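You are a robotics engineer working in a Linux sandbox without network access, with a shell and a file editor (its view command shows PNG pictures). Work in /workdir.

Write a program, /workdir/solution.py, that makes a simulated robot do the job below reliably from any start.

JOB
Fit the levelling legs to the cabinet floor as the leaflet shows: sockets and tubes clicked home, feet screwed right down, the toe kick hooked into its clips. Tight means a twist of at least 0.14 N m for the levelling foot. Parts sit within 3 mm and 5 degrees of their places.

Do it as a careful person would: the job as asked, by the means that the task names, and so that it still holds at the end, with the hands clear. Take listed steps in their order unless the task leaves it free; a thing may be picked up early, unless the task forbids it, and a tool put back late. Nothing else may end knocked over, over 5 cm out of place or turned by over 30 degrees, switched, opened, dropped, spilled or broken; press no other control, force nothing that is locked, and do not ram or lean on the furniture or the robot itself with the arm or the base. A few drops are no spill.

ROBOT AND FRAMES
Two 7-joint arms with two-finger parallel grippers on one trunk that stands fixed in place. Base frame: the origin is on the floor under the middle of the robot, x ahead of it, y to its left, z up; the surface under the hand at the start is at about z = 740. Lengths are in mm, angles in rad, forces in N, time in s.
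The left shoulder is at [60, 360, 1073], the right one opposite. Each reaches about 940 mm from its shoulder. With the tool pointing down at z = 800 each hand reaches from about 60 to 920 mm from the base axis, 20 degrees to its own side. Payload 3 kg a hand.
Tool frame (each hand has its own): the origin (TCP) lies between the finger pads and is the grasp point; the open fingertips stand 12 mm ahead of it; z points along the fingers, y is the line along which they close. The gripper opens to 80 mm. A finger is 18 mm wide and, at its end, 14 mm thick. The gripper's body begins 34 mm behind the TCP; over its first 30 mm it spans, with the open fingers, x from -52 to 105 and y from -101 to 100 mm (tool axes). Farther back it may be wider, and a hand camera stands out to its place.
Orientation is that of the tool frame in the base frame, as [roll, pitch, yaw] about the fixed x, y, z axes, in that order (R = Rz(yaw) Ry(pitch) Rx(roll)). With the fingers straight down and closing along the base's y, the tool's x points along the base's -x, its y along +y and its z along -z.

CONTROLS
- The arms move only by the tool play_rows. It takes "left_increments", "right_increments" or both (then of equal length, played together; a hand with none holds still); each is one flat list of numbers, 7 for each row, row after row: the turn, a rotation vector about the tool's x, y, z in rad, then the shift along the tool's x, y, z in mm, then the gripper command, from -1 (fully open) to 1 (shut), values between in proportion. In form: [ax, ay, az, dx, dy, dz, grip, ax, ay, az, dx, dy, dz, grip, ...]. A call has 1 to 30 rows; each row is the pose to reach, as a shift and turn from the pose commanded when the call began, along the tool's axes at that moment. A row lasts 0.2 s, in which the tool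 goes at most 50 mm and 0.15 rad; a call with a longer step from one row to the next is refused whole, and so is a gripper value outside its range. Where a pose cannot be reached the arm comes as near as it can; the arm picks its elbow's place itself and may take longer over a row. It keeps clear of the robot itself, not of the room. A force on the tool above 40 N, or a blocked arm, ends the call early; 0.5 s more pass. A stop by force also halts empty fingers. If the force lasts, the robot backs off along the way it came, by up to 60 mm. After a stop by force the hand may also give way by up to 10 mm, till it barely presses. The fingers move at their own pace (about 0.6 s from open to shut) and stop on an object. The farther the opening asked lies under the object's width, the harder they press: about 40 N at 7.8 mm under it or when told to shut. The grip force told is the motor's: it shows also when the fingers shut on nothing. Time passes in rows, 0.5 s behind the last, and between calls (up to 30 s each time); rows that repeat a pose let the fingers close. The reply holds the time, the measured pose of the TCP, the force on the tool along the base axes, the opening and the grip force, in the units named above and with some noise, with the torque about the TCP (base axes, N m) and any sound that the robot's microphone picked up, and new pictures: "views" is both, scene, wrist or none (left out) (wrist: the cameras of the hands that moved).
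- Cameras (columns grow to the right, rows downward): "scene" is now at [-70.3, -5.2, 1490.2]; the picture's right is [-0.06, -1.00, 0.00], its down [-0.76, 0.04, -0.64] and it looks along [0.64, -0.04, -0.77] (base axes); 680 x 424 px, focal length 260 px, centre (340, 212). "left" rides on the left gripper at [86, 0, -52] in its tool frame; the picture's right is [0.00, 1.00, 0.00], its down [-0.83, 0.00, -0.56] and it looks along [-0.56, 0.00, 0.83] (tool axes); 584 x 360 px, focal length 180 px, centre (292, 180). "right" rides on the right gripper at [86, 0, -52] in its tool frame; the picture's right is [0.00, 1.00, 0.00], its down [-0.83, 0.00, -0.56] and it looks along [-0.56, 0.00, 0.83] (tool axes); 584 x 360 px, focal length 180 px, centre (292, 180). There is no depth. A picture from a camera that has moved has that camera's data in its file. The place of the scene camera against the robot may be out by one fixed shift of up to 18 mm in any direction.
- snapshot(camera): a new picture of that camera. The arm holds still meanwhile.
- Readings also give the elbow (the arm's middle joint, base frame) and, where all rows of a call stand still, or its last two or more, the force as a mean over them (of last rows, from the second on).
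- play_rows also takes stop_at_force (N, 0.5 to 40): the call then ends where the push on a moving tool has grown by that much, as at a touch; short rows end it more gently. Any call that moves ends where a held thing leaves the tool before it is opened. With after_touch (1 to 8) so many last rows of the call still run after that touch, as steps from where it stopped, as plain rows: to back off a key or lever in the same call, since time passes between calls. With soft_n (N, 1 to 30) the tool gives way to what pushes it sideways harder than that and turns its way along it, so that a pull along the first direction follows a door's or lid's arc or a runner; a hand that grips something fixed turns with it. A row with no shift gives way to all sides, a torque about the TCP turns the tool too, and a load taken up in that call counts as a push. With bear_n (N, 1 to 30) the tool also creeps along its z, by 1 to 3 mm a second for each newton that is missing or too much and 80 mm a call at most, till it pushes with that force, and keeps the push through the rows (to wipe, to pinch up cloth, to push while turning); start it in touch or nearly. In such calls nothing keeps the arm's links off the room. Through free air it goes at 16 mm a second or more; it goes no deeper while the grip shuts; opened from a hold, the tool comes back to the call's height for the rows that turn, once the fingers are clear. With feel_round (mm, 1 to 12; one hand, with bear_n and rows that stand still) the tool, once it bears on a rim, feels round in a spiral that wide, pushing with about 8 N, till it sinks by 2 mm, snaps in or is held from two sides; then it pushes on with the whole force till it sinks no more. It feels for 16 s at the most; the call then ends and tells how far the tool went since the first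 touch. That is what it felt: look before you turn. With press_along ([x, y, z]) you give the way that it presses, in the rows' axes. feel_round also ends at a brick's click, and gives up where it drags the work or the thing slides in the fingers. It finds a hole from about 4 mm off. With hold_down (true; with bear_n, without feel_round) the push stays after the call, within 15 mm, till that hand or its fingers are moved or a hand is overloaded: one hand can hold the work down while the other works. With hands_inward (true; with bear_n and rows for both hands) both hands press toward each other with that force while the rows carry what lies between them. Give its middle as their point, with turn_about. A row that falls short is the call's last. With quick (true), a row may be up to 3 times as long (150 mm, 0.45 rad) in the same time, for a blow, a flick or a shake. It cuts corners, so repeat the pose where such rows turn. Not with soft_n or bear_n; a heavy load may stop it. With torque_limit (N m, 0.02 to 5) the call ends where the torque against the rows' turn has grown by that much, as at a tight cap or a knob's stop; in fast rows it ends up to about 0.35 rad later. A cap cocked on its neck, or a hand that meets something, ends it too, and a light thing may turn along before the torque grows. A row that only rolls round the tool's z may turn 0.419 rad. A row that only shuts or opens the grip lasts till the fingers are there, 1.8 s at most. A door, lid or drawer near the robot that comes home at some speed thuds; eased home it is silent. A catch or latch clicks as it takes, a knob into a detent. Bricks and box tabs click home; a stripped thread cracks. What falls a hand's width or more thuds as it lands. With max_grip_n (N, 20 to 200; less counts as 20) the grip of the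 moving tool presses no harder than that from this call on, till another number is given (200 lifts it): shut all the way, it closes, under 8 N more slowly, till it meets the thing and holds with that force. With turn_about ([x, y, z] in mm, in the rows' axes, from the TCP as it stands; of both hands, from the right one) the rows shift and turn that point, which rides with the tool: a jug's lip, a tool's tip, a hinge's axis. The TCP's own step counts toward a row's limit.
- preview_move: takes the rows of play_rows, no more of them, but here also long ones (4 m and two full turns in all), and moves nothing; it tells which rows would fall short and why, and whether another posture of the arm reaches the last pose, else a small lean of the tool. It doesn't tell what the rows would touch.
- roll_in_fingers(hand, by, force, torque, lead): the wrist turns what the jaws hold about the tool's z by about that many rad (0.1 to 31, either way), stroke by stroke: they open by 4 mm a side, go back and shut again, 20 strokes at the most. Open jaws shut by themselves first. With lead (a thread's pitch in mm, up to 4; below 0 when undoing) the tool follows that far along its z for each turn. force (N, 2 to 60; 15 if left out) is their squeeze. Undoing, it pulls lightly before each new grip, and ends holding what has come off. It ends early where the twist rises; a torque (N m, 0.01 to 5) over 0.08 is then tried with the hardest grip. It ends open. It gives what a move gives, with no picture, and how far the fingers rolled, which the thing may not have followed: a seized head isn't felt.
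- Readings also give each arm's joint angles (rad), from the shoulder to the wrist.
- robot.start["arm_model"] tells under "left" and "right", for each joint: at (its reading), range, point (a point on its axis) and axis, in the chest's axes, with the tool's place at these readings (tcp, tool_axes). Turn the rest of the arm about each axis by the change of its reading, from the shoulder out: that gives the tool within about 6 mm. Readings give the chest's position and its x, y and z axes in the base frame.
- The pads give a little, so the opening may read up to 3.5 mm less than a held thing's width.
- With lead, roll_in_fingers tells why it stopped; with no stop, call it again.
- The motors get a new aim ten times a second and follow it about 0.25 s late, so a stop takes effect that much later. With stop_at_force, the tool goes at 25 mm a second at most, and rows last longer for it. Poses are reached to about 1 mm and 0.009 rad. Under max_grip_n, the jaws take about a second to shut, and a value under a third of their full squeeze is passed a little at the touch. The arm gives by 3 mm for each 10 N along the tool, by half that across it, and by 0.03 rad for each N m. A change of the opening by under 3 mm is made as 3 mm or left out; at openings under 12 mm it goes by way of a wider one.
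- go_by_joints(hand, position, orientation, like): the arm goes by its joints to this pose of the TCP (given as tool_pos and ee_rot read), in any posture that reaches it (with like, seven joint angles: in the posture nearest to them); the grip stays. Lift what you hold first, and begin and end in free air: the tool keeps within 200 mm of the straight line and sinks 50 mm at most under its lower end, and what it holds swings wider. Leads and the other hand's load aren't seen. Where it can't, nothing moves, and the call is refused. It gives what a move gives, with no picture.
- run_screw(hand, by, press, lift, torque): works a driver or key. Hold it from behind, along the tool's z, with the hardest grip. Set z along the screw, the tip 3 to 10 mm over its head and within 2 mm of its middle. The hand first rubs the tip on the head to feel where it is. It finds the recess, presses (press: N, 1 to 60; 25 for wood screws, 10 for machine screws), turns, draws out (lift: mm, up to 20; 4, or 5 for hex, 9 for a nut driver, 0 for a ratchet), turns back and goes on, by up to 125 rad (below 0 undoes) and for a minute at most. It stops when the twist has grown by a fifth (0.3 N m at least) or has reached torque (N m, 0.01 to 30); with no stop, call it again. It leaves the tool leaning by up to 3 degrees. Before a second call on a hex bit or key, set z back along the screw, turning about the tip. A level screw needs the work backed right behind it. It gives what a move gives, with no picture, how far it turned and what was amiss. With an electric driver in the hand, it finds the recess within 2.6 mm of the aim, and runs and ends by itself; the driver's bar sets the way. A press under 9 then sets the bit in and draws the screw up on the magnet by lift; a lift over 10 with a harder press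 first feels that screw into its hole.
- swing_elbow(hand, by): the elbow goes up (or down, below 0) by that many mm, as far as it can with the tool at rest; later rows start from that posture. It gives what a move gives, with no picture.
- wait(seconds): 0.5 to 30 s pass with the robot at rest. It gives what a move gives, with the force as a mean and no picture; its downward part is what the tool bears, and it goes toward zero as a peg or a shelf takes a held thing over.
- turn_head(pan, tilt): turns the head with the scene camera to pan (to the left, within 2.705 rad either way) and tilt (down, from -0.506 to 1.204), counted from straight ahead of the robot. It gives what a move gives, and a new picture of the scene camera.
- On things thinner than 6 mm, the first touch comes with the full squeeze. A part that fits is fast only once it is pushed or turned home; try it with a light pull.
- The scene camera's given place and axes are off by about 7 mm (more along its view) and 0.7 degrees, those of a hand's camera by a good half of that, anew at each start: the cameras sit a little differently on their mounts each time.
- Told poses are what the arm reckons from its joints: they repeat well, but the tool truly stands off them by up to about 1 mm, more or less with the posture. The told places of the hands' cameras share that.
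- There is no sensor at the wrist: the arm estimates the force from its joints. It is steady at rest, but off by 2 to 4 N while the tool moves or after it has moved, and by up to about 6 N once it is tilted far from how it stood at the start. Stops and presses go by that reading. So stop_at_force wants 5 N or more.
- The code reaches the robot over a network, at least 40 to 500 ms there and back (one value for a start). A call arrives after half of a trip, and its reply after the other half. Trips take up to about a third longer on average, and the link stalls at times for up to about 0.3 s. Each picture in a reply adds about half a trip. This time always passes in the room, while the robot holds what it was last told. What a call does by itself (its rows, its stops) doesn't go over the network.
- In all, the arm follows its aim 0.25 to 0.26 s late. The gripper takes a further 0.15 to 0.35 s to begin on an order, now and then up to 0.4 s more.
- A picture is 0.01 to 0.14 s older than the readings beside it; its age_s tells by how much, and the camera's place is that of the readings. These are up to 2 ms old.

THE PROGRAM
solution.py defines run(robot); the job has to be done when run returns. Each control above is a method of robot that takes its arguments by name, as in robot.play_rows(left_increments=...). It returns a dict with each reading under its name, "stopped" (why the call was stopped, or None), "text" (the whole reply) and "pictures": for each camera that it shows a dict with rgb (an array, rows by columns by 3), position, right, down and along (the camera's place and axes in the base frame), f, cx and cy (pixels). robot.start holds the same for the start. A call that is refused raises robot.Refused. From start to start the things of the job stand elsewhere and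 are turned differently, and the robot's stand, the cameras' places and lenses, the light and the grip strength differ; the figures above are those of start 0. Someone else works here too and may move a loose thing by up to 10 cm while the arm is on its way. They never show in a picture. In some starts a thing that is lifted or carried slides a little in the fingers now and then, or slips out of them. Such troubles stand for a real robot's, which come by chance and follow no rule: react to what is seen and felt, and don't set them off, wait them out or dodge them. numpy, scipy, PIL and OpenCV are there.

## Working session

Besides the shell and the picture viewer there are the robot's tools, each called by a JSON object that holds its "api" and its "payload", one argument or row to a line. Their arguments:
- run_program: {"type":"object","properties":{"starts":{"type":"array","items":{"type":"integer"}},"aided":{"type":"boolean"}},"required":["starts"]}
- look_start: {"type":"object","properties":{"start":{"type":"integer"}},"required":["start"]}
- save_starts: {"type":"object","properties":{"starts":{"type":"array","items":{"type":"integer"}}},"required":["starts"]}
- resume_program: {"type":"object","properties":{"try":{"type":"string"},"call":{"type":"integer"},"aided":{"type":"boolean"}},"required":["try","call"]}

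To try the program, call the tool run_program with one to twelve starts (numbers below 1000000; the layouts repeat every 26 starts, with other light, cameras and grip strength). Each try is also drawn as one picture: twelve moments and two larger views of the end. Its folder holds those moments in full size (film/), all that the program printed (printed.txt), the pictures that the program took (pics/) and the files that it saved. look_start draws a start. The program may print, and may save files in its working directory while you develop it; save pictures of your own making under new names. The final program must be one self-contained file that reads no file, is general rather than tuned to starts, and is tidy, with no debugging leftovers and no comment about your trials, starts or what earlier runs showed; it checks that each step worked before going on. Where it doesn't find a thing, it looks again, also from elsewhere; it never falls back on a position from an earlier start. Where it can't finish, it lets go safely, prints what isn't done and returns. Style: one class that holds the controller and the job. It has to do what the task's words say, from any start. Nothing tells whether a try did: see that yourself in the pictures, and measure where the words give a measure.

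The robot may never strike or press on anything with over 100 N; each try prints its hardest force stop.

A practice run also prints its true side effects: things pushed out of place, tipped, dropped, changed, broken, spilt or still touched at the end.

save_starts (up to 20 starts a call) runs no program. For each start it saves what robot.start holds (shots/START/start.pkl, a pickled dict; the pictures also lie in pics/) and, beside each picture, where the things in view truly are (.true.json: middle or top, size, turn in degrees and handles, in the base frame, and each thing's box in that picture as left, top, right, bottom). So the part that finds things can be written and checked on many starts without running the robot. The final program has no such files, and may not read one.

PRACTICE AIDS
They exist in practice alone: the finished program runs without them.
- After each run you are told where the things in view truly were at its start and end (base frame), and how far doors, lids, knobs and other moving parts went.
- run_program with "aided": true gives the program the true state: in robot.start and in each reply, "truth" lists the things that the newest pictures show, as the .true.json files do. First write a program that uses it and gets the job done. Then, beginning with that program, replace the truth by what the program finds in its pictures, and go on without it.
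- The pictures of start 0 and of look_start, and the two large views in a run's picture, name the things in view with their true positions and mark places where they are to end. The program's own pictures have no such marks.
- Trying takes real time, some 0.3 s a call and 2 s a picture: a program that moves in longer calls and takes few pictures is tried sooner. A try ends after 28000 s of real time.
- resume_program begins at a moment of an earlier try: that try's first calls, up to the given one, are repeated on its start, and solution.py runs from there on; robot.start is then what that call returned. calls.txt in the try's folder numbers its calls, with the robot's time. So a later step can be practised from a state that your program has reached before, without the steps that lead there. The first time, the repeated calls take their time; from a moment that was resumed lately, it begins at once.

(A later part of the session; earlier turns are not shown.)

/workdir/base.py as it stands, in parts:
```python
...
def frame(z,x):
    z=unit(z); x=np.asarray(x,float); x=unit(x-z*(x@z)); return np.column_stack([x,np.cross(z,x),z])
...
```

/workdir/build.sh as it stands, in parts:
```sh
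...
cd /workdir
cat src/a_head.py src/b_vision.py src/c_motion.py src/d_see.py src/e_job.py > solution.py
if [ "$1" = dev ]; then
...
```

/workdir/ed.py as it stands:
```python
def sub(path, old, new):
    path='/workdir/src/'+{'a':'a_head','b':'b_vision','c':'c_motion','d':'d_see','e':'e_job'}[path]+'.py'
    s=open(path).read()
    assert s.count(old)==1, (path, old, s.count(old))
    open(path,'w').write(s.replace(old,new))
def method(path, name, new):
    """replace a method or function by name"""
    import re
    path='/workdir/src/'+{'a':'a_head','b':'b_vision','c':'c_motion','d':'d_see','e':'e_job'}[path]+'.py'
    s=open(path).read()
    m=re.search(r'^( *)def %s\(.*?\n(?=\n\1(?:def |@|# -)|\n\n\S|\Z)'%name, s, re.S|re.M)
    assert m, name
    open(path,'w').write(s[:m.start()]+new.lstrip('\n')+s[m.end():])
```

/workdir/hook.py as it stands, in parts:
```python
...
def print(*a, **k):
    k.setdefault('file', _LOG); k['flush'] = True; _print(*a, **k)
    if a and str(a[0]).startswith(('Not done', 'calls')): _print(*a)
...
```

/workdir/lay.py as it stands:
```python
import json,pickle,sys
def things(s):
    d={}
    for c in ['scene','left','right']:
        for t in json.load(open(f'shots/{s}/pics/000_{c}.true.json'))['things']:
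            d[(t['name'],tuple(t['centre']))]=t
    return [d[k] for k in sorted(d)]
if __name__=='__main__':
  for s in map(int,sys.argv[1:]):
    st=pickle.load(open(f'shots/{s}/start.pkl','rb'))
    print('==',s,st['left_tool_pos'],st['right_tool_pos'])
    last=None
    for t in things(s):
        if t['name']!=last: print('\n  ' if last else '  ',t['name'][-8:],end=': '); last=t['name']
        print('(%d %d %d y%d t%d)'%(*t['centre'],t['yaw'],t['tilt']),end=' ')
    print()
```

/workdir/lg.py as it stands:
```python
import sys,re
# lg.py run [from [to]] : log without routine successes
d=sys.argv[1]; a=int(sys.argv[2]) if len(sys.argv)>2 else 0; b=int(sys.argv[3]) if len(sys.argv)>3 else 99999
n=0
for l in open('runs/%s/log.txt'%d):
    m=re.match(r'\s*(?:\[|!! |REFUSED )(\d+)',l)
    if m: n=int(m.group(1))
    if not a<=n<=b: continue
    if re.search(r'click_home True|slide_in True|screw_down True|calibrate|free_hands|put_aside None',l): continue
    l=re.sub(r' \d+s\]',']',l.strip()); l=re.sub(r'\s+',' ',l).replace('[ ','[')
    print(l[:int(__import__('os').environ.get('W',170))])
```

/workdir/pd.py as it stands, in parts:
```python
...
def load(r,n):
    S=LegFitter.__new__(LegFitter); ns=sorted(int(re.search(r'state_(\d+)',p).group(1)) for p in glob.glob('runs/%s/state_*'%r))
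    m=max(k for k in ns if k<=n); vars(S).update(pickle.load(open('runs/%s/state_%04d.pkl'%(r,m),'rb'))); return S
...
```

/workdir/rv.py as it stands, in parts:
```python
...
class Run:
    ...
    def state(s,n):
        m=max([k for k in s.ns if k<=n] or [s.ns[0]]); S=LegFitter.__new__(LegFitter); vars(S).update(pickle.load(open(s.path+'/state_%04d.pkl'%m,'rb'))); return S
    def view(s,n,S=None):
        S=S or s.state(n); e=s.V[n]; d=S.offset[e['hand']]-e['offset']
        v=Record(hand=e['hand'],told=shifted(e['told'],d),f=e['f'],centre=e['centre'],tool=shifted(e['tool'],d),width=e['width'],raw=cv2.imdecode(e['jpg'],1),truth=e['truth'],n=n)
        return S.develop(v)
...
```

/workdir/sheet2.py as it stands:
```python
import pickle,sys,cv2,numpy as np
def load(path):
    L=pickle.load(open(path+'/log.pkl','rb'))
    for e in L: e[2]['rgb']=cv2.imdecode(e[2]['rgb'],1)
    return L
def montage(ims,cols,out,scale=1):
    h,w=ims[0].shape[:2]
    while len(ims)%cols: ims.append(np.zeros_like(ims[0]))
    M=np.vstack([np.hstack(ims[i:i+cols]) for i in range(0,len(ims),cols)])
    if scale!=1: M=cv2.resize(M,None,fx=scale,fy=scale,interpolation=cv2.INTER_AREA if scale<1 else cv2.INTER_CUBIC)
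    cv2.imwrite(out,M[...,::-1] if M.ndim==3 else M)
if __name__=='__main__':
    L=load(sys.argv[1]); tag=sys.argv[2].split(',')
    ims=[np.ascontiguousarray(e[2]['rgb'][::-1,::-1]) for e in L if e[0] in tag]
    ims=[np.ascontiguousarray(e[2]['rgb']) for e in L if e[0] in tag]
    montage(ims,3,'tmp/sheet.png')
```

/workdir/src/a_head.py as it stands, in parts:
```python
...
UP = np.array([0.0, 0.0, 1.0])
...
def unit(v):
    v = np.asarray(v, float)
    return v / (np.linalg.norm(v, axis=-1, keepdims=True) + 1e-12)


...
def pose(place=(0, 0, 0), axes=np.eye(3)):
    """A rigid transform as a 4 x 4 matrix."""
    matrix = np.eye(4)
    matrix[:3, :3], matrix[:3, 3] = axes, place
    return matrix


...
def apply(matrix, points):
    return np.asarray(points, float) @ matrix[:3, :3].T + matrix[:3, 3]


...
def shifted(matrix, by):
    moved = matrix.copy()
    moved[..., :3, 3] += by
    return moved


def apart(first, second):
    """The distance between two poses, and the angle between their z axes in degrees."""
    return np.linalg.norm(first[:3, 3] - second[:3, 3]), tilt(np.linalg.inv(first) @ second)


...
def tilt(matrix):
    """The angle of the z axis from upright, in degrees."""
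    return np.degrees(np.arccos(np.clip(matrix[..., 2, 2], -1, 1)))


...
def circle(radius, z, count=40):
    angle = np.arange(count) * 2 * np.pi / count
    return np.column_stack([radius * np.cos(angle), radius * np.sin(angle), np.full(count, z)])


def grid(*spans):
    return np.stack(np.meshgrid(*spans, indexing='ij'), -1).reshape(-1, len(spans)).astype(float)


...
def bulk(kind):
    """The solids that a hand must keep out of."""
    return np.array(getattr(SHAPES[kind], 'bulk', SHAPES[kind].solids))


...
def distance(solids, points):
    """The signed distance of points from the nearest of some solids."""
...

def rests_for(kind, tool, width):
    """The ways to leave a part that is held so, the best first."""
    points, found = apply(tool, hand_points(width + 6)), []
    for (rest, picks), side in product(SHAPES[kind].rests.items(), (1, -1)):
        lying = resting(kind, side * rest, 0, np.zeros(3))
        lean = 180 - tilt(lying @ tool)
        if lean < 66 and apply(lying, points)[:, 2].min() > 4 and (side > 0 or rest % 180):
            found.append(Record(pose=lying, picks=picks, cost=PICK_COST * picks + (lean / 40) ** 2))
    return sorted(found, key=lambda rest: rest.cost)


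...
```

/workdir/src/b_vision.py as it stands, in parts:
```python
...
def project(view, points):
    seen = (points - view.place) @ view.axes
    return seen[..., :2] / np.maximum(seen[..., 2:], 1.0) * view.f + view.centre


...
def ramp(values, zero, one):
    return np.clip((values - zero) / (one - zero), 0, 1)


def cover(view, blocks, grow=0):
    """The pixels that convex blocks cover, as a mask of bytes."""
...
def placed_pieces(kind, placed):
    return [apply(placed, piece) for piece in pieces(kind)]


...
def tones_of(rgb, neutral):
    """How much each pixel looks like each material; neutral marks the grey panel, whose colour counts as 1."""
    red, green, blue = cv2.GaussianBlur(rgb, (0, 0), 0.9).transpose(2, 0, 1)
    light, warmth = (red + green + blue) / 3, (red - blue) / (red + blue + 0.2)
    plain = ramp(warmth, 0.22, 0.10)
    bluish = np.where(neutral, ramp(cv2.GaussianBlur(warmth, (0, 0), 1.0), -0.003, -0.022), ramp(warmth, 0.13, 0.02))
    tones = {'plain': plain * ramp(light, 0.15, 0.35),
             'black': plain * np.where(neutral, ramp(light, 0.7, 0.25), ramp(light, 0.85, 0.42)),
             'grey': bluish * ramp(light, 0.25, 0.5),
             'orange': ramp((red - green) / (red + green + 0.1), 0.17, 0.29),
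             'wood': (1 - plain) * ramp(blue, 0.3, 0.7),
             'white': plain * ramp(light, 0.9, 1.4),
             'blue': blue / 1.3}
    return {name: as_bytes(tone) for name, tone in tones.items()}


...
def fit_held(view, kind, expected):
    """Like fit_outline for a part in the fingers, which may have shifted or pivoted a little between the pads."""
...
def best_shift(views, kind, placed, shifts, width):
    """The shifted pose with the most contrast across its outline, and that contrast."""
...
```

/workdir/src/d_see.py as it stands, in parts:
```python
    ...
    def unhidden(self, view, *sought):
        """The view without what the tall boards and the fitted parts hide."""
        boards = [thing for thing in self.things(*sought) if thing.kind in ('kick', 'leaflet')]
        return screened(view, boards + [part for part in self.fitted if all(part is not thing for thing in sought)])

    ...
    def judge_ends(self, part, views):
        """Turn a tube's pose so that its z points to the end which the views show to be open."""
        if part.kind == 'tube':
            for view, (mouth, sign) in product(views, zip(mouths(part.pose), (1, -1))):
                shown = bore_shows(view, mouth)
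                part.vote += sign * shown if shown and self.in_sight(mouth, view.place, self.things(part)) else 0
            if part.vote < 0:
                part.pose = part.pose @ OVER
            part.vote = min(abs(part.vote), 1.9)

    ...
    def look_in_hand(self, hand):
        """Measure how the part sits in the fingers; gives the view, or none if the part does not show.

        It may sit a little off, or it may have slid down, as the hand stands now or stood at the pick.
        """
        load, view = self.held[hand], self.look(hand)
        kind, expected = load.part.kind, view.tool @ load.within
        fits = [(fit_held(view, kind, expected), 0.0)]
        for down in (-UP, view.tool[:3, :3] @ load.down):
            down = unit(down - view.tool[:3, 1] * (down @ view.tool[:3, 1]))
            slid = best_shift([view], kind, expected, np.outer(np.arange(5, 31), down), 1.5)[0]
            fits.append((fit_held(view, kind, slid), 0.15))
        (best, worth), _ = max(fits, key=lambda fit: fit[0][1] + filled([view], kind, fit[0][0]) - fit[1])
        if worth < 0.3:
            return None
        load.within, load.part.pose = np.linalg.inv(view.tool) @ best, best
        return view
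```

View /workdir/tmp/o.png

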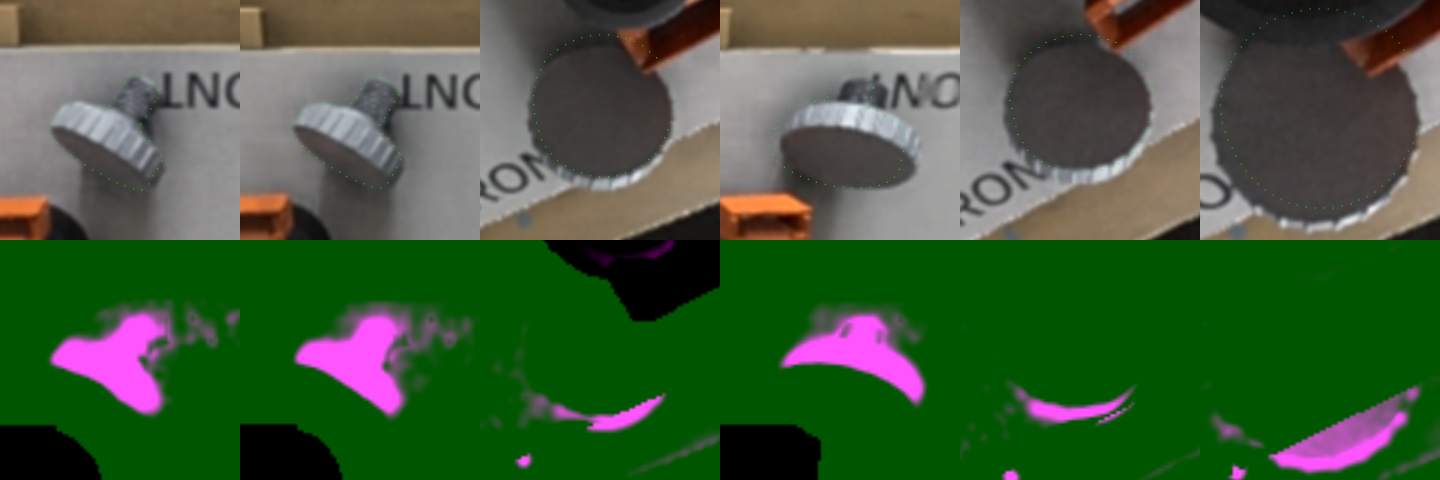

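```bash
cd /workdir; cat ev.py mkset.py; ls tmp/set | head -30; ls runs | tr '\n' ' '; nproc; free -g; df -h /workdir | tail -1
```

```text
# offline evaluation: ev.py confirm|hand|survey [NAME=value ...]
import os; os.environ['OMP_NUM_THREADS']=os.environ['OPENBLAS_NUM_THREADS']='1'
import pickle,time,sys,glob,re,copy,multiprocessing as mp
SRC=os.environ.get('SRC','src')
exec(''.join(open(SRC+'/%s.py'%n).read() for n in('a_head','b_vision','c_motion','d_see','e_job')))
cv2.setNumThreads(1); np.set_printoptions(precision=1,suppress=True,linewidth=190)
for a in sys.argv[2:]: exec(a)
ONLY=os.environ.get('ONLY','')
def tc(kind,p): return apply(p,[10.3,0,0]) if kind=='clip' else apply(p,[0,5,0]) if kind=='kick' else p[:3,3]
def mk(S,e):
    d=S.offset[e['hand']]-e['offset']
    return S.develop(Record(hand=e['hand'],told=shifted(e['told'],d),f=e['f'],centre=e['centre'],tool=shifted(e['tool'],d),width=e['width'],raw=cv2.imdecode(e['jpg'],1),n=e['n']))
def job(path):
    cases,V=pickle.load(open(path,'rb')); out=[]; run=os.path.basename(path)[:-4]; rng=np.random.default_rng(1); mode=sys.argv[1]
    for c in cases:
        if c['type']!=mode.rstrip('-+'): continue
        S=c['state']; vs=[mk(S,V[k]) for k in c['views']]
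        if c['type']=='survey':
            S.find_kick(vs); fit0=list(S.fitted); gs=S.guess_seated
            def spy(v,k,l):
                g=gs(v,k,l)
                if g.score>0.06: print('  seated?',run,c['n'],k,l,'%.2f %.2f'%(g.score,S.likelihood(g)))
                return g
            S.guess_seated=spy; S.find_parts(vs); F=S.loose+S.fitted[len(fit0):]; S.fitted=fit0; del S.guess_seated; res=[]; V_=[]
            T=[t for t in c['truth'] if t['name'].split()[-1] in NEEDED and all(np.linalg.norm(tc(p.kind,p.pose)-t['centre'])>6 for p in S.fitted) and t['centre'][2]>700]
            for p in F:
                t=min([t for t in T if t['name'].endswith(p.kind)] or [dict(centre=np.zeros(3),tilt=0)],key=lambda t:np.linalg.norm(tc(p.kind,p.pose)-t['centre']))
                e=np.linalg.norm(tc(p.kind,p.pose)-t['centre']+[0,0,1.5]); dt=abs(tilt(p.pose)-t['tilt']); dt=min(dt,abs(180-tilt(p.pose)-t['tilt'])) if p.kind=='tube' else dt
                res.append((p.kind,e,dt)); V_.append(round(p.vote*(1 if t['tilt']<45 or np.cos(heading(p.pose[:3,2])-np.radians(t['yaw']))<0 else -1),1)) if p.kind=='tube' and e<8 else 0
            miss=[(t['name'].split()[-1],t['centre'],t['tilt']) for t in T if all(np.linalg.norm(tc(p.kind,p.pose)-t['centre'])>8 or not t['name'].endswith(p.kind) for p in F)]
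            out.append((run,c['n'],res,miss,S.kick is not None,V_)); continue
        kind=c['kind']; t=c['truth']
        if c['type']=='confirm':
            part=min([p for p in S.things() if p.kind==kind],key=lambda p:apart(p.pose,c['pose'])[0]); keep=part.pose,getattr(part,'vote',0); part.views=[]
            there=np.linalg.norm(tc(kind,part.pose)-t['centre'])<10 and min(abs(tilt(part.pose)-t['tilt']),abs(180-tilt(part.pose)-t['tilt']))<15
            if mode[-1]=='-':
                a=rng.uniform(0,7); part.pose=shifted(part.pose,rng.uniform(25,70)*np.array([np.cos(a),np.sin(a),0])); there=False
            if mode[-1]=='+':
                a=rng.uniform(0,7); part.pose=shifted(part.pose,rng.uniform(4,10)*np.array([np.cos(a),np.sin(a),0]))
            ok=S.confirm(part,vs); P=part.pose; part.pose,part.vote=keep; part.views=[]
            if mode[-1]=='-': t=min([t for t in V[c['n']]['truth'] if t['name'].endswith(kind if kind!='kick' else 'board')],key=lambda t:np.linalg.norm(tc(kind,P)-t['centre']))
        else:
            v=vs[0]; S.look=lambda hand:v; nom=c['nominal']; there=True
            if mode[-1]=='-': nom=shifted(nom,v.tool[:3,:3].T@UP*rng.uniform(5,22))
            if mode[-1]=='+': nom=pose([rng.uniform(-5,5),0,rng.uniform(-5,5)],turn([0,1,0],rng.uniform(-.2,.2)*(kind!='kick')))@nom
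            S.held={v.hand:Record(part=Record(kind=kind),within=nom,down=np.array([0,0,1.]))}; ok=S.look_in_hand(v.hand) is not None; P=v.tool@S.held[v.hand].within; del S.look
        dt=tilt(P)-t['tilt']; dt=min(dt,180-tilt(P)-t['tilt'],key=abs) if kind=='tube' else dt
        out.append((run,c['n'],kind,len(vs),there,ok,tc(kind,P)-t['centre'],dt))
    return out
if __name__=='__main__':
    t0=time.time()
    with mp.Pool(2) as pool: O=sum(pool.map(job,[p for p in sorted(glob.glob('tmp/set/*.pkl')) if re.search(ONLY,p)],1),[])
    if sys.argv[1]=='survey':
        A=[r for o in O for r in o[2]]; print('parts',len(A),'bad',sum(r[1]>5 or r[2]>10 for r in A),'missed',sum(len(o[3]) for o in O),'rms %.2f'%np.sqrt(np.mean([r[1]**2 for r in A if r[1]<5])),'no kick',sum(not o[4] for o in O))
        print('votes',[(o[0][9:],o[1],[float(v) for v in o[5] if v<1]) for o in O if any(v<1 for v in o[5])],sum(len(o[5]) for o in O))
        for o in O:
            bad=['%s e%.0f dt%.0f'%r for r in o[2] if r[1]>5 or r[2]>10]
            if bad or o[3]: print(' ',o[0][4:],o[1],bad,o[3])
    else:
        for run in {o[0] for o in O}:
            E=[o[6] for o in O if o[0]==run and o[4] and o[5]]; m=np.median(E,0) if E else np.array([0,0,-1.5])
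            for o in O:
                if o[0]==run: o[6][:]-=m
        for kind in ('socket','tube','clip','foot','kick'):
          for nv in (1,2):
            K=[o for o in O if o[2]==kind and o[3]==nv]; G=[o for o in K if o[4] and o[5]]
            if K: print(kind,nv,'n',len(K),'rejected',[(o[0][9:],o[1]) for o in K if o[4] and not o[5]][:8],'false',[(o[0][9:],o[1]) for o in K if not o[4] and o[5] and (np.linalg.norm(o[6])>5 or abs(o[7])>10)][:8],
                'rms %.2f dt %.1f'%(np.sqrt(np.mean([o[6]@o[6] for o in G] or [0])),np.sqrt(np.mean([o[7]**2 for o in G] or [0]))),'big',['%s:%d %.0f/%.0f'%(o[0][9:],o[1],np.linalg.norm(o[6]),o[7]) for o in G if np.linalg.norm(o[6])>3.2 or abs(o[7])>4][:8])
    print('%.0fs'%(time.time()-t0))
# builds tmp/set/<run>.pkl : cases of confirm, in-hand and survey, with their pictures
exec(open('rv.py').read())
os.makedirs('tmp/set',exist_ok=True)
def tc(kind,p): return apply(p,[10.3,0,0]) if kind=='clip' else apply(p,[0,5,0]) if kind=='kick' else p[:3,3]
def truth(e,kind,c):
    T=[t for t in e['truth'] or [] if t['name'].endswith(kind if kind!='kick' else 'board')]
    return min(T,key=lambda t:np.linalg.norm(c-t['centre'])) if T else None
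for run in sys.argv[1:]:
    R=Run('runs/'+run); log='runs/%s/log.txt'%run; log=log if os.path.exists(log) else log.replace('log','printed')
    for h in HANDS:
        E=[e for e in R.V.values() if e['hand']==h]; D=np.array([np.linalg.inv(e['tool'])@e['told'] for e in E]); C=pose(np.median(D[:,:3,3],0),Rotation.from_matrix(D[:,:3,:3]).mean().as_matrix())
        for e in E: e['tool']=e['told']@np.linalg.inv(C)
    cases=[]; seen={}; ns=sorted(R.V); last=None; surveys=0
    for l in open(log):
        m=re.match(r'\s*\[(\d+) \d+s\] (\w+) (.*)',l)
        if not m: continue
        n,name,rest=int(m.group(1)),m.group(2),m.group(3)
        if name=='plan' and rest!='NONE': last=rest.replace(' ROUGH','').split()[1]
        if name=='confirm' and n in R.V:
            kind=rest.split()[1]; S=R.state(n); e=R.V[n]; v=R.view(n)
            P=[p for p in S.things() if p.kind==kind and all(p is not q for q in S.fitted)]
            if not P: continue
            q=n-2 if n-2 in R.V else n-3; pair=q in R.V and abs(R.V[q]['tool'][:3,:3]-e['tool'][:3,:3]).max()<0.03 and np.linalg.norm(R.V[q]['tool'][:3,3]-e['tool'][:3,3])>10
            aim=apply(e['tool'],[0,0,50])
            p=min(P,key=lambda p:np.linalg.norm(p.pose[:3,3]-aim) if pair else np.linalg.norm(project(v,p.pose[:3,3])-[292,180]))
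            t=truth(e,kind,tc(kind,p.pose))
            key=(kind,pair,*np.round(e['tool'][:3,3]/15),*np.round(p.pose[:3,3]/15))
            if t is None or key in seen: continue
            seen[key]=1; cases.append(dict(type='confirm',n=n,views=[q,n] if pair else [n],kind=kind,pose=p.pose,truth=t,state=S,old=rest))
        if '016'<run<'019' and run.endswith('t16') and n>600: break
        if name=='look_in_hand' and n in R.V:
            e=R.V[n]; kind=e.get('kind',last); t=truth(e,kind,e['tool'][:3,3]); S=R.state(n)
            if t is None: continue
            nom=e.get('nominal')
            if nom is None:
                if t['tilt']>3 or kind in('clip','kick'): continue
                nom=pose([0,0,(np.linalg.inv(e['tool'])@[*t['centre'],1])[2]+1.5],FINGERS_DOWN)
                if tilt(e['tool'])<175: continue
            key=(kind,'h',*np.round(e['tool'][:3,3]/8))
            if key in seen: continue
            seen[key]=1; cases.append(dict(type='hand',n=n,views=[n],kind=kind,nominal=nom,truth=t,state=S,old=rest))
        if name=='find_parts' and surveys<4:
            vs=[k for k in ns if k<=n and (k>n-(31 if run<'019' else 44) or not surveys)]; surveys+=1
            T={(t['name'],*t['centre']):t for k in vs for t in R.V[k]['truth'] or []}
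            cases.append(dict(type='survey',n=n,views=vs,truth=list(T.values()),state=R.state(n),old=rest))
    use={k for c in cases for k in c['views']}
    pickle.dump((cases,{k:R.V[k] for k in use}),open('tmp/set/%s.pkl'%run,'wb')); print(run,[sum(c['type']==t for c in cases) for t in('confirm','hand','survey')],len(use))
    del R
018_start15.pkl
018_start16.pkl
018_start17.pkl
018_start18.pkl
018_start19.pkl
018_start20.pkl
018_start21.pkl
018_start22.pkl
018_start23.pkl
018_start24.pkl
018_start3.pkl
018_start4.pkl
003_start0 004_start0 005_start0 006_start6 007_start6 008_start0 009_start0 011_start10 011_start12 011_start14 011_start19 011_start25 011_start4 011_start5 011_start8 011_start9 012_start0 013_start1 013_start25 013_start6 014_start25 015_start25 016_start25 017_start10 017_start11 017_start12 017_start13 017_start14 017_start2 017_start3 017_start4 017_start5 017_start7 017_start8 017_start9 018_start15 018_start16 018_start17 018_start18 018_start19 018_start20 018_start21 018_start22 018_start23 018_start24 018_start3 018_start4 019_start4 020_start1 020_start2 021_start2 022_start104 022_start109 022_start110 022_start111 022_start112 022_start113 022_start114 022_start115 022_start116 022_start117 022_start118 022_start129 023_start116 024_start116 025_start116 026_start111 027_start111 028_start111 029_start109 029_start111 029_start120 029_start130 2
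               total        used        free      shared  buff/cache   available
Mem:               3           0           3           0           0           3
Swap:              0           0           0
/dev/vda        252G  6.9G   75G   9% /
```

```bash
cd /workdir; cp -r src src_v6; sed -i "s/if name=='find_parts' and surveys<4:/if name=='find_parts' and surveys<int(os.environ.get('NS',4)):/" mkset.py; NS=14 python3 mkset.py 029_start109; python3 mkset.py 022_start109 022_start110 022_start113 022_start116 029_start120 029_start130 029_start111; sed -i "s/S=c\['state'\]; vs=/S=c['state']; vars(S).setdefault('doubted',[]); [vars(t).setdefault('leg',None) for t in S.things()]; vs=/" ev.py; python3 ev.py hand; python3 ev.py confirm
```

```text
029_start109 [27, 20, 14] 275
022_start109 [27, 23, 4] 138
022_start110 [22, 20, 2] 99
022_start113 [27, 23, 2] 108
022_start116 [25, 23, 1] 92
029_start120 [24, 21, 2] 101
029_start130 [25, 21, 3] 119
029_start111 [21, 17, 2] 92
socket 1 n 105 rejected [] false [] rms 1.22 dt 1.1 big ['19:106 6/4']
tube 1 n 171 rejected [('4', 220), ('116', 325)] false [] rms 2.79 dt 1.8 big ['17:197 4/0', '21:295 14/-10', '21:336 3/2', '22:259 27/-12', '24:247 3/6', '4:414 4/-2', '130:319 4/0', '130:343 4/0']
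clip 1 n 43 rejected [] false [] rms 1.23 dt 0.8 big ['120:406 5/4']
foot 1 n 110 rejected [] false [] rms 1.90 dt 1.2 big ['109:668 15/-1']
kick 1 n 17 rejected [] false [] rms 2.08 dt 0.6 big ['110:675 3/0', '120:684 3/0']
63s
socket 2 n 115 rejected [] false [] rms 0.87 dt 1.0 big ['113:79 2/-8']
tube 1 n 70 rejected [('16', 426)] false [('16', 432)] rms 5.65 dt 0.2 big ['15:165 5/-0', '16:428 44/-0', '21:190 5/0', '23:328 4/0']
tube 2 n 161 rejected [] false [('16', 440)] rms 1.21 dt 0.8 big ['23:376 4/1', '3:206 4/0', '109:374 4/1']
clip 2 n 43 rejected [] false [] rms 0.70 dt 0.6 big []
foot 2 n 110 rejected [('109', 975), ('130', 552)] false [] rms 0.99 dt 1.0 big ['109:649 1/-5', '109:547 1/-5', '109:1399 5/-0']
kick 2 n 17 rejected [] false [] rms 0.73 dt 0.7 big []
18s
```

```bash
cd /workdir; timeout 570 python3 ev.py survey 2>&1 | tail -40
```

```text
  seated? 018_start16 356 tube 2 0.48 0.48
parts 532 bad 2 missed 7 rms 1.84 no kick 0
votes [('15', 49, [-0.0, 0.0, 0.0]), ('16', 49, [-0.0, 0.0]), ('16', 158, [0.0, 0.1]), ('16', 262, [0.0, -0.0]), ('16', 356, [0.0]), ('17', 49, [0.0, -0.0]), ('17', 354, [-0.0]), ('18', 49, [-0.0, -0.0, 0.0]), ('19', 50, [0.0, -0.0]), ('19', 183, [0.0, 0.0]), ('20', 49, [0.0, -0.0]), ('20', 148, [-0.0, 0.0]), ('21', 50, [0.0, 0.0]), ('22', 50, [-0.0, 0.0]), ('22', 156, [-0.0]), ('23', 49, [-0.0, 0.8]), ('23', 91, [-0.0]), ('23', 130, [-0.0, 0.9]), ('23', 218, [0.3, -0.0]), ('24', 50, [-0.0, 0.0, 0.8]), ('24', 180, [0.0, 0.0, -0.0]), ('3', 50, [0.8, 0.0]), ('4', 47, [0.0, 0.2]), ('4', 111, [0.0, 0.0]), ('109', 71, [0.0, -0.0]), ('109', 219, [0.1, -0.0]), ('110', 71, [-0.0, -0.0]), ('110', 123, [0.1]), ('113', 72, [0.0, 0.6, 0.0]), ('113', 299, [0.0, -0.0]), ('116', 71, [-0.0]), ('109', 71, [0.0, -0.0]), ('109', 221, [0.1, -0.0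]), ('109', 285, [0.0, -0.0]), ('111', 71, [0.0, -0.0]), ('120', 71, [0.0, 0.4]), ('120', 226, [0.0, -0.0]), ('130', 71, [0.0, -0.0])] 153
  start16 356 ['tube e10 dt0'] [('socket', [751.0, 35.0, 768.0], 2), ('tube', [618.0, -161.0, 812.0], 2), ('socket', [617.0, -163.0, 777.0], 2), ('socket', [621.0, 37.0, 769.0], 2), ('socket', [747.0, -165.0, 776.0], 2)]
  start109 968 ['foot e18 dt5'] [('foot', [500.0, -161.0, 775.0], 59)]
  start109 1107 [] [('foot', [500.0, -161.0, 775.0], 59)]
189s
```

```bash
cd /workdir; cat > tmp/a.py <<'E'
from rv import *
R=Run('runs/029_start109'); S=R.state(968)
p=S.loose[0]; P=shifted(p.pose,[1,0.6,5])
for n in (865,835,848,972,975):
    v=R.view(n,S); bal=cv2.GaussianBlur((v.raw/S.white[v.hand]).astype(np.float32),(0,0),0.9)
    u=np.round(project(v,apply(P,circle(10,20,12)))).astype(int); c=bal[u[:,1],u[:,0]].mean(0)
    print(n,c,c.mean(),(c[0]-c[2])/(c[0]+c[2]+0.2))
    m=cover(v,placed_pieces('panel',S.panel.pose))&S.unhidden(v).visible&~cover(v,placed_pieces('foot',P),3)
    px=bal[m>0]; L=px.mean(1); W=(px[:,0]-px[:,2])/(px[:,0]+px[:,2]+0.2)
    print('   panel light pct',np.percentile(L,[1,3,10,30,50]),'warmth of dark',np.percentile(W[L<0.7],[5,50,95]) if (L<0.7).any() else '')
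E
python3 tmp/a.py; grep -n "confirm False\|552\|549" runs/029_start130/log.txt
```

```text
865 [0.47 0.44 0.44] 0.44776332 0.024630742
   panel light pct [0.5  0.55 0.7  0.92 0.98] warmth of dark [-0.01  0.02  0.05]
835 [0.4  0.37 0.36] 0.378747 0.035081666
   panel light pct [0.44 0.47 0.58 0.8  0.91] warmth of dark [0.01 0.02 0.04]
848 [0.47 0.43 0.42] 0.43812418 0.042585157
   panel light pct [0.49 0.6  0.78 0.99 1.04] warmth of dark [-0.    0.03  0.18]
972 [0.43 0.39 0.39] 0.40382186 0.03708987
   panel light pct [0.44 0.49 0.57 0.8  0.91] warmth of dark [0.01 0.02 0.04]
975 [0.42 0.38 0.38] 0.39525428 0.0433592
   panel light pct [0.44 0.48 0.59 0.82 0.93] warmth of dark [0.01 0.03 0.04]
69:  [442 766s] confirm False foot t0 v0.0 err[-65.3  20.9   2.5] dt-59
84:  [552 1103s] confirm False foot t58 v0.0 err[-2.2 -2.9  0.3] dt-0
85:  [552] pick LOST
```

```bash
cd /workdir; python3 - <<'E'
from ed import *
sub('b', """    bluish = np.where(neutral, ramp(cv2.GaussianBlur(warmth, (0, 0), 1.0), -0.003, -0.022), ramp(warmth, 0.13, 0.02))
""", """    bluish, shaded = ramp(cv2.GaussianBlur(warmth, (0, 0), 1.0), -0.003, -0.022), plain * ramp(light, 0.58, 0.46)
""")
sub('b', """'grey': bluish * ramp(light, 0.25, 0.5),""", """'grey': np.where(neutral, np.maximum(bluish, shaded), ramp(warmth, 0.13, 0.02)) * ramp(light, 0.25, 0.45),""")
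E
python3 ev.py confirm | grep foot; python3 ev.py confirm- | grep foot; python3 ev.py hand | grep foot; ONLY='109|130' python3 ev.py survey | grep -v votes
```

```text
foot 2 n 110 rejected [('130', 552)] false [] rms 1.18 dt 1.0 big ['109:649 1/-5', '109:547 1/-5', '109:975 7/-0', '109:1399 5/-0']
foot 2 n 110 rejected [] false [] rms 0.00 dt 0.0 big []
foot 1 n 110 rejected [] false [] rms 1.39 dt 1.2 big ['109:825 6/4']
parts 95 bad 0 missed 0 rms 1.78 no kick 0
45s
```

```bash
cd /workdir; SRC=src_v6 python3 ev.py confirm- | grep foot;  W=200 python3 lg.py 029_start130 430 640
```

```text
foot 2 n 110 rejected [] false [] rms 0.00 dt 0.0 big []
[435] skew_of -1.4deg err[0.8 -0.8 -0.6] dt0 dyaw0
[435] plan right foot at[793. -162. 759.] t0 lean0 gap11 cost3 -> fit
[442] confirm False foot t0 v0.0 err[-65.3 20.9 2.5] dt-59
[442] pick LOST
[488] find_parts f58 f6 f59 f58 fitted10
[488] plan right foot at[771. -246. 761.] t6 lean6 gap6 cost6 -> fit
[497] confirm True foot t6 v0.0 err[0.7 -1.1 -0.8] dt1
[505] look_in_hand moved[-0.3 -0. -0.5] 1.3deg w48.0 err[-0.8 0.6 -0.1] dt0
[515] plan left foot at[589. -269. 756.] t59 lean59 gap4 cost11 -> fit
[525] confirm True foot t59 v0.0 err[0.7 -0.6 -0.7] dt0
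[534] look_in_hand moved[-0.3 -0. 0.2] 0.8deg w47.5 err[0. -0.4 -0.6] dt-0
[542] plan right foot at[856. -186. 757.] t58 lean30 gap3 cost33 -> rest t0 lean30 at[633. 43.]
[552] confirm False foot t58 v0.0 err[-2.2 -2.9 0.3] dt-0
[552] pick LOST
[599] find_parts f59 f58 fitted12
[599] plan right foot at[858. -184. 756.] t59 lean29 gap7 cost28 -> rest t0 lean30 at[633. 43.]
[608] confirm True foot t59 v0.0 err[0.1 -0.9 -0.7] dt0
[617] look_in_hand moved[0.2 0. 0.1] 0.4deg w47.3 err[-0.4 0.7 -1.2] dt-1
[622] plan right foot at[633. 43. 778.] t0 lean0 gap7 cost5 -> fit
[629] confirm True foot t0 v0.0 err[-0.6 -0.6 -0.4] dt0
[637] look_in_hand moved[-0.3 -0. -0.3] 0.9deg w47.5 err[-0. 0.5 0.1] dt0
```

```bash
cd /workdir; python3 - <<'E'
from ed import *
sub('b', '''def rests_for(kind, tool, width):''', '''def pinched(kind, within, width):
    """Whether both pads reach a part that sits so in the tool's frame."""
    pads = grid(range(-6, 7, 3), [-width / 2, width / 2], range(-6, 11, 4))
    gaps = distance(bulk(kind), apply(np.linalg.inv(within), pads))
    return max(gaps[pads[:, 1] < 0].min(), gaps[pads[:, 1] > 0].min()) < 1.5


def rests_for(kind, tool, width):''') if 'def rests_for' in open('src/b_vision.py').read() else sub('a', '''def rests_for(kind, tool, width):''', '''def pinched(kind, within, width):
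    """Whether both pads reach a part that sits so in the tool's frame."""
    pads = grid(range(-6, 7, 3), [-width / 2, width / 2], range(-6, 11, 4))
    gaps = distance(bulk(kind), apply(np.linalg.inv(within), pads))
    return max(gaps[pads[:, 1] < 0].min(), gaps[pads[:, 1] > 0].min()) < 1.5


def rests_for(kind, tool, width):''')
sub('d', '''        for down in (-UP, view.tool[:3, :3] @ load.down):
            down = unit(down - view.tool[:3, 1] * (down @ view.tool[:3, 1]))
            slid = best_shift([view], kind, expected, np.outer(np.arange(5, 31), down), 1.5)[0]
            fits.append((fit_held(view, kind, slid), 0.15))
''', '''        for down in (-view.tool[2, :3], load.down):
            slides = [slide for slide in np.outer(np.arange(5, 31), unit(down * [1, 0, 1]))
                      if pinched(kind, shifted(load.within, slide), view.width)]
            if slides:
                slid = best_shift([view], kind, expected, slides @ view.tool[:3, :3].T, 1.5)[0]
                fits.append((fit_held(view, kind, slid), 0.1 + 0.01 * apart(slid, expected)[0]))
''')
E
grep -n "def pinched" src/*; python3 ev.py hand; python3 ev.py hand-;  SRC=src_v6 python3 ev.py hand-
```

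```text
src/a_head.py:287:def pinched(kind, within, width):
socket 1 n 105 rejected [] false [] rms 1.21 dt 1.1 big ['19:106 5/4']
tube 1 n 171 rejected [('21', 295), ('22', 259), ('4', 220), ('116', 325)] false [] rms 1.49 dt 1.4 big ['21:336 3/2', '24:247 3/6', '4:414 4/-2', '130:319 4/0', '130:343 4/0']
clip 1 n 43 rejected [] false [] rms 1.23 dt 0.8 big ['120:406 5/4']
foot 1 n 110 rejected [] false [] rms 1.34 dt 1.2 big ['109:668 4/0']
kick 1 n 17 rejected [] false [] rms 2.09 dt 0.6 big ['110:675 3/0', '120:684 3/0']
66s
socket 1 n 105 rejected [] false [] rms 4.39 dt 1.0 big ['17:62 5/-1', '17:64 42/-2', '19:197 4/0']
tube 1 n 171 rejected [('21', 295), ('22', 259), ('4', 220), ('130', 247)] false [] rms 6.08 dt 1.5 big ['15:307 4/-1', '15:352 22/0', '16:300 39/0', '16:462 6/-8', '16:588 6/0', '17:214 4/0', '17:286 38/-3', '17:313 4/-1']
clip 1 n 43 rejected [] false [] rms 1.54 dt 0.7 big ['21:398 5/1', '120:406 4/1']
foot 1 n 110 rejected [('17', 714), ('19', 577), ('20', 540), ('21', 455), ('24', 711), ('3', 474)] false [] rms 3.42 dt 1.7 big ['17:676 20/3', '18:510 19/7', '20:516 3/3', '23:640 4/1', '24:555 6/7', '4:592 4/1', '109:730 7/1', '109:668 9/-0']
kick 1 n 17 rejected [] false [] rms 10.01 dt 3.1 big ['17:785 11/6', '21:547 4/1', '22:573 11/6', '24:759 5/2', '4:692 24/4', '110:675 10/0', '113:708 17/7', '116:643 4/1']
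73s
socket 1 n 105 rejected [] false [] rms 4.42 dt 1.0 big ['17:62 5/-1', '17:64 42/-2', '19:197 4/0', '110:241 3/1', '120:160 4/2']
tube 1 n 171 rejected [('22', 259)] false [] rms 4.79 dt 1.6 big ['15:307 4/-1', '16:300 9/1', '16:588 6/0', '17:214 4/0', '17:286 38/-3', '17:313 4/-1', '17:397 4/-1', '19:266 4/-0']
clip 1 n 43 rejected [] false [] rms 1.60 dt 0.7 big ['21:398 5/1', '120:406 4/1']
foot 1 n 110 rejected [('19', 532), ('19', 577), ('21', 455), ('24', 661), ('24', 711), ('3', 474)] false [] rms 3.84 dt 1.8 big ['17:714 3/4', '18:510 19/7', '20:540 15/1', '23:640 4/1', '24:555 6/7', '3:542 4/3', '4:592 4/1', '109:730 14/-1']
kick 1 n 17 rejected [] false [] rms 7.37 dt 2.8 big ['17:785 11/6', '21:547 4/1', '22:573 11/6', '24:759 5/2', '4:692 12/0', '110:675 10/0', '113:708 17/7', '116:643 4/1']
72s
```

```bash
cd /workdir; grep -h "look_in_hand moved" runs/02*/log.txt runs/018*/printed.txt runs/018*/log.txt 2>/dev/null | python3 -c "
import sys,re
for l in sys.stdin:
    m=re.search(r'moved\[(.*?)\] ([\d.]+)deg',l)
    if max(abs(float(x)) for x in m.group(1).split())>4: print(re.sub(r'\s+',' ',l.strip()))
" | cut -c1-130; sed -i 's/0.1 + 0.01 \* apart(slid, expected)\[0\]/0.1 + 0.005 * apart(slid, expected)[0]/' src/d_see.py;  python3 ev.py hand; python3 ev.py hand-
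```

```text
[361 690s] look_in_hand moved[-5.1 -0. 2.7] 1.3deg w29.0 err[ 0.2 0.5 -4.9] dt1
[243 483s] look_in_hand moved[-5.2 0. 2.7] 1.1deg w29.4 err[-0.4 -0.9 -4.8] dt1
[559 1083s] look_in_hand moved[-4.1 0. 2.8] 0.1deg w28.8 err[-0.3 0.1 -3.9] dt0
[582 1134s] look_in_hand moved[-1.6 0.1 9.2] 3.2deg w29.0 err[-2.2 0.1 -0.6] dt3
[651 1504s] look_in_hand moved[0.5 0.1 5.2] 0.8deg w11.9 err[ 0.2 -0.8 -6.7] dt1
[398 754s] look_in_hand moved[-4.2 -0. 2.2] 1.6deg w28.9 err[ 0.4 0.7 -3.6] dt1
[399 673s] look_in_hand moved[-2. -0.1 4.1] 4.5deg w28.9 err[ 1.5 -0.5 -4.6] dt4
[111 168s] look_in_hand moved[-0.4 -0.1 8.8] 0.4deg w41.2 err[-1.2 -0. -2.1] dt-2
[507 1046s] look_in_hand moved[ 0.2 -0. 6.2] 1.1deg w47.2 err[-0. -0.1 -2.2] dt0
[592 1348s] look_in_hand moved[ 0.2 0. 11.2] 0.8deg w11.8 err[-1.6 0.1 1.8] dt0
[668 1426s] look_in_hand moved[-25.5 0. 15.8] 1.1deg w16.5 err[29.1 0.2 0.3] dt1
[110 190s] look_in_hand moved[-0.1 -0. 12.9] 0.3deg w40.6 err[ 0.5 0.4 -2.2] dt-2
[684 1645s] look_in_hand moved[0.2 0. 9.8] 0.5deg w11.8 err[-1.1 -0.5 0.4] dt-1
socket 1 n 105 rejected [] false [] rms 1.21 dt 1.1 big ['19:106 5/4']
tube 1 n 171 rejected [('4', 220), ('116', 325)] false [] rms 1.85 dt 1.9 big ['17:197 4/0', '21:295 9/-10', '21:336 3/2', '22:259 10/-12', '24:247 3/6', '4:414 4/-2', '130:319 4/0', '130:343 4/0']
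clip 1 n 43 rejected [] false [] rms 1.23 dt 0.8 big ['120:406 5/4']
foot 1 n 110 rejected [] false [] rms 1.61 dt 1.2 big ['109:730 7/1', '109:668 4/0', '109:825 6/4']
kick 1 n 17 rejected [] false [] rms 2.08 dt 0.6 big ['110:675 3/0', '120:684 3/0']
61s
socket 1 n 105 rejected [] false [] rms 4.41 dt 1.0 big ['17:62 5/-1', '17:64 42/-2', '19:197 4/0', '120:160 4/2']
tube 1 n 171 rejected [('22', 259)] false [] rms 5.50 dt 1.5 big ['15:307 4/-1', '16:300 39/0', '16:588 6/0', '17:214 4/0', '17:286 38/-3', '17:313 4/-1', '17:397 4/-1', '19:266 4/-0']
clip 1 n 43 rejected [] false [] rms 1.55 dt 0.7 big ['21:398 5/1', '120:406 4/1']
foot 1 n 110 rejected [('19', 577), ('20', 540), ('21', 455), ('24', 711), ('3', 474)] false [] rms 2.81 dt 1.7 big ['18:510 19/7', '20:516 3/3', '23:640 4/1', '24:555 6/7', '4:592 4/1', '109:730 7/1', '109:668 9/-0', '111:568 3/3']
kick 1 n 17 rejected [] false [] rms 7.40 dt 2.8 big ['17:785 11/6', '21:547 4/1', '22:573 11/6', '24:759 5/2', '4:692 12/0', '110:675 10/0', '113:708 17/7', '116:643 4/1']
77s
```

```bash
cd /workdir; python3 - <<'E'
from ed import *
sub('d', '0.1 + 0.005 * apart(slid, expected)[0]', '0.15')
sub('d', 'np.arange(5, 31), unit', 'np.arange(5, 21), unit')
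sub('e', '''        if part.kind == 'tube':
            costs += 3 * ramp(places[:, 0, 3] - self.panel.pose[0, 3], 20, -110)
''', '''        if 5 < tilt(rest.pose) < 175:
            costs += 3 * ramp(places[:, 0, 3] - self.panel.pose[0, 3], 20, -110)
''')
E
python3 ev.py hand; ONLY='018' python3 ev.py survey | grep -v votes;  cat dry.py | head -60
```

```text
socket 1 n 105 rejected [] false [] rms 1.22 dt 1.0 big ['19:106 5/4']
tube 1 n 171 rejected [('4', 220), ('116', 325)] false [] rms 1.83 dt 1.8 big ['17:197 4/0', '21:295 9/-10', '21:336 3/2', '22:259 10/-12', '24:247 3/6', '4:414 4/-2', '130:319 4/0', '130:343 4/0']
clip 1 n 43 rejected [] false [] rms 1.23 dt 0.8 big ['120:406 5/4']
foot 1 n 110 rejected [] false [] rms 1.46 dt 1.2 big ['109:668 4/0', '109:825 6/4']
kick 1 n 17 rejected [] false [] rms 2.09 dt 0.6 big ['110:675 3/0', '120:684 3/0']
64s
  seated? 018_start16 356 tube 2 0.48 0.48
parts 327 bad 1 missed 5 rms 1.91 no kick 0
  start16 356 ['tube e10 dt0'] [('socket', [751.0, 35.0, 768.0], 2), ('tube', [618.0, -161.0, 812.0], 2), ('socket', [617.0, -163.0, 777.0], 2), ('socket', [621.0, 37.0, 769.0], 2), ('socket', [747.0, -165.0, 776.0], 2)]
110s
from pd import *
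from lay import things
class Fake:
    def __init__(s,n): s.start=pickle.load(open(f'shots/{n}/start.pkl','rb'))
def world(s,rng):
    T=things(s); S=LegFitter(Fake(s)); c=np.array([t for t in T if 'panel' in t['name']][0]['centre'])+[0,0,9]
    S.panel=Record(kind='panel',pose=pose(c)); S.fixtures=[S.panel,Record(kind='jig',pose=pose(c)),Record(kind='rack',pose=pose(c+[75,300,1])),Record(kind='rack',pose=pose(c+[75,-280,7]))]
    k=[t for t in T if 'board' in t['name']][0]; S.kick=Record(kind='kick',pose=pose(np.array(k['centre'])-[0,5,0]),views=[]); S.fixtures+=[S.kick,Record(kind='holder',pose=S.kick.pose)]
    S.leaflet=Record(kind='leaflet',pose=pose(c+[250,40,-18],turn([0,1,0],-np.pi/3))); S.fixtures.append(S.leaflet)
    for t in T:
        kind=t['name'].split()[-1]
        if kind not in NEEDED: continue
        y=np.radians(t['yaw'])
        if kind=='clip': R=turn(UP,y-np.pi/2); P=pose(np.array(t['centre'])-R@[10.3,0,0],R)
        elif kind=='tube': P=pose(t['centre'],turn(UP,y+np.pi)@turn([0,1,0],np.radians(t['tilt'])))
        else:
            C=[pose(t['centre'],turn(UP,a)@turn([0,1,0],np.radians(t['tilt']))) for a in rng.uniform(0,6.3,8)]
            P=max(C,key=lambda P:min(2,S.clearance(apply(P,skin_of(kind))[None]+[0,0,.01],S.fixtures)[0] if 0 else min(distance(bulk(f.kind),apply(np.linalg.inv(f.pose)@P,skin_of(kind))).min() for f in S.fixtures)))
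        S.loose.append(Record(kind=kind,pose=P,views=[],vote=3,tries=0))
    for t in S.things(): t.leg=None
    if os.environ.get('NOISE'):
        for p in S.loose: p.pose=pose(p.pose[:3,3]+rng.normal(0,1.2,3)*[1,1,.6],turn(UP,rng.normal(0,.02))@p.pose[:3,:3])
    return S
def displace(S,p,rng):
    for _ in range(200):
        a=rng.uniform(0,7); P=pose(p.pose[:3,3]+rng.uniform(30,100)*np.array([np.cos(a),np.sin(a),0]),turn(UP,rng.uniform(0,7))@p.pose[:3,:3]); pts=apply(P,skin_of(p.kind))
        if p.pose[2,3]<765 and P[0,3]>S.panel.pose[0,3]-170 and abs(P[1,3]-S.panel.pose[1,3])<570 and min(distance(bulk(t.kind),apply(np.linalg.inv(t.pose),pts)).min() for t in S.things(p))>1: p.pose=P; return
def dry(S,K,tag):
    for kind in NEEDED:
        if kind not in K:
            S.loose=[q for q in S.loose if q.kind!=kind]; S.fitted+=[Record(kind=kind,leg=l,pose=S.seat(l,SHAPES[kind].home)) for l in S.open_legs(kind)]; continue
        out=[]
        for _ in range(16):
            if not S.open_legs(kind): break
            Q=[q for q in S.loose if q.kind==kind]; p=S.next_plan(Q) if hasattr(S,'next_plan') else (S.plan([g for q in Q for g in S.grasps(q,q.pose,grips(kind))]) or S.plan([g for q in Q for g in S.scoops(q)]))
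            if p is None:
                out.append('NONE'+str([q.pose[:3,3].round().tolist() for q in Q])); pickle.dump({k:v for k,v in vars(S).items() if k!='robot'},open('tmp/stuck/%s_%s.pkl'%(tag,kind),'wb'))
                S.loose=[q for q in S.loose if q.kind!=kind]; S.fitted+=[Record(kind=kind,leg=l,pose=S.seat(l,SHAPES[kind].home)) for l in S.open_legs(kind)]; break
            if hasattr(p,'shift'):
                p.part.pose=shifted(p.part.pose,p.shift); out.append('SHOVE%s'%p.shift[:2].round()); continue
            txt='%s%d/%dg%d'%(p.hand[0]+'ROUGH%d'%p.grip.width*p.grip.rough,tilt(p.part.pose),180-tilt(p.tool),p.gap)
            if p.rest is None:
                f=S.best_fit(p.hand,kind,np.linalg.inv(p.grip.tool)); S.loose=[q for q in S.loose if q is not p.part]
                S.fitted.append(Record(kind=kind,leg=f.leg,pose=S.seat(f.leg,SHAPES[kind].home))); out.append(txt+'>L%d/%d'%(f.leg,180-tilt(p.grip.tool)))
            else:
                p.part.pose=p.place.pose; out.append(txt+'>r%d'%(tilt(p.rest.pose)))
        o=' '.join(out)
        if os.environ.get('ALL') or re.search(r'NONE|ROUGH|SHOVE|g[2]>',o): print(tag,kind,' '.join(x for x in out if os.environ.get('ALL') or re.search(r'NONE|ROUGH|SHOVE|g[2]>',x)),'(%d picks)'%len(out),flush=True)
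if __name__=='__main__':
    os.makedirs('tmp/stuck',exist_ok=True); K=os.environ.get('K','socket,tube,clip,foot').split(',')
    for s in map(int,sys.argv[1:]):
        t0=time.time(); rng=np.random.default_rng(s); S=world(s%26,rng)
        if os.environ.get('MOVE'):
            for p in S.loose: displace(S,p,rng)
        dry(S,K,str(s))
    import resource; print('maxrss',resource.getrusage(0).ru_maxrss//1024)
```

```bash
cd /workdir; diff -r src_v6 src; awk 'length>120{print FILENAME":"FNR": "length}' src/*.py
```

```text
diff -r src_v6/a_head.py src/a_head.py
286a287,293
> def pinched(kind, within, width):
>     """Whether both pads reach a part that sits so in the tool's frame."""
>     pads = grid(range(-6, 7, 3), [-width / 2, width / 2], range(-6, 11, 4))
>     gaps = distance(bulk(kind), apply(np.linalg.inv(within), pads))
>     return max(gaps[pads[:, 1] < 0].min(), gaps[pads[:, 1] > 0].min()) < 1.5
> 
> 
diff -r src_v6/b_vision.py src/b_vision.py
50c50
<     bluish = np.where(neutral, ramp(cv2.GaussianBlur(warmth, (0, 0), 1.0), -0.003, -0.022), ramp(warmth, 0.13, 0.02))
---
>     bluish, shaded = ramp(cv2.GaussianBlur(warmth, (0, 0), 1.0), -0.003, -0.022), plain * ramp(light, 0.58, 0.46)
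53c53
<              'grey': bluish * ramp(light, 0.25, 0.5),
---
>              'grey': np.where(neutral, np.maximum(bluish, shaded), ramp(warmth, 0.13, 0.02)) * ramp(light, 0.25, 0.45),
diff -r src_v6/d_see.py src/d_see.py
256,259c256,261
<         for down in (-UP, view.tool[:3, :3] @ load.down):
<             down = unit(down - view.tool[:3, 1] * (down @ view.tool[:3, 1]))
<             slid = best_shift([view], kind, expected, np.outer(np.arange(5, 31), down), 1.5)[0]
<             fits.append((fit_held(view, kind, slid), 0.15))
---
>         for down in (-view.tool[2, :3], load.down):
>             slides = [slide for slide in np.outer(np.arange(5, 21), unit(down * [1, 0, 1]))
>                       if pinched(kind, shifted(load.within, slide), view.width)]
>             if slides:
>                 slid = best_shift([view], kind, expected, slides @ view.tool[:3, :3].T, 1.5)[0]
>                 fits.append((fit_held(view, kind, slid), 0.15))
diff -r src_v6/e_job.py src/e_job.py
64c64
<         if part.kind == 'tube':
---
>         if 5 < tilt(rest.pose) < 175:
src/d_see.py:21: 122
src/d_see.py:63: 121
src/d_see.py:111: 121
src/e_job.py:35: 123
src/e_job.py:90: 122
src/e_job.py:195: 126
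src/e_job.py:388: 121
src/e_job.py:413: 124
src/e_job.py:482: 124
```

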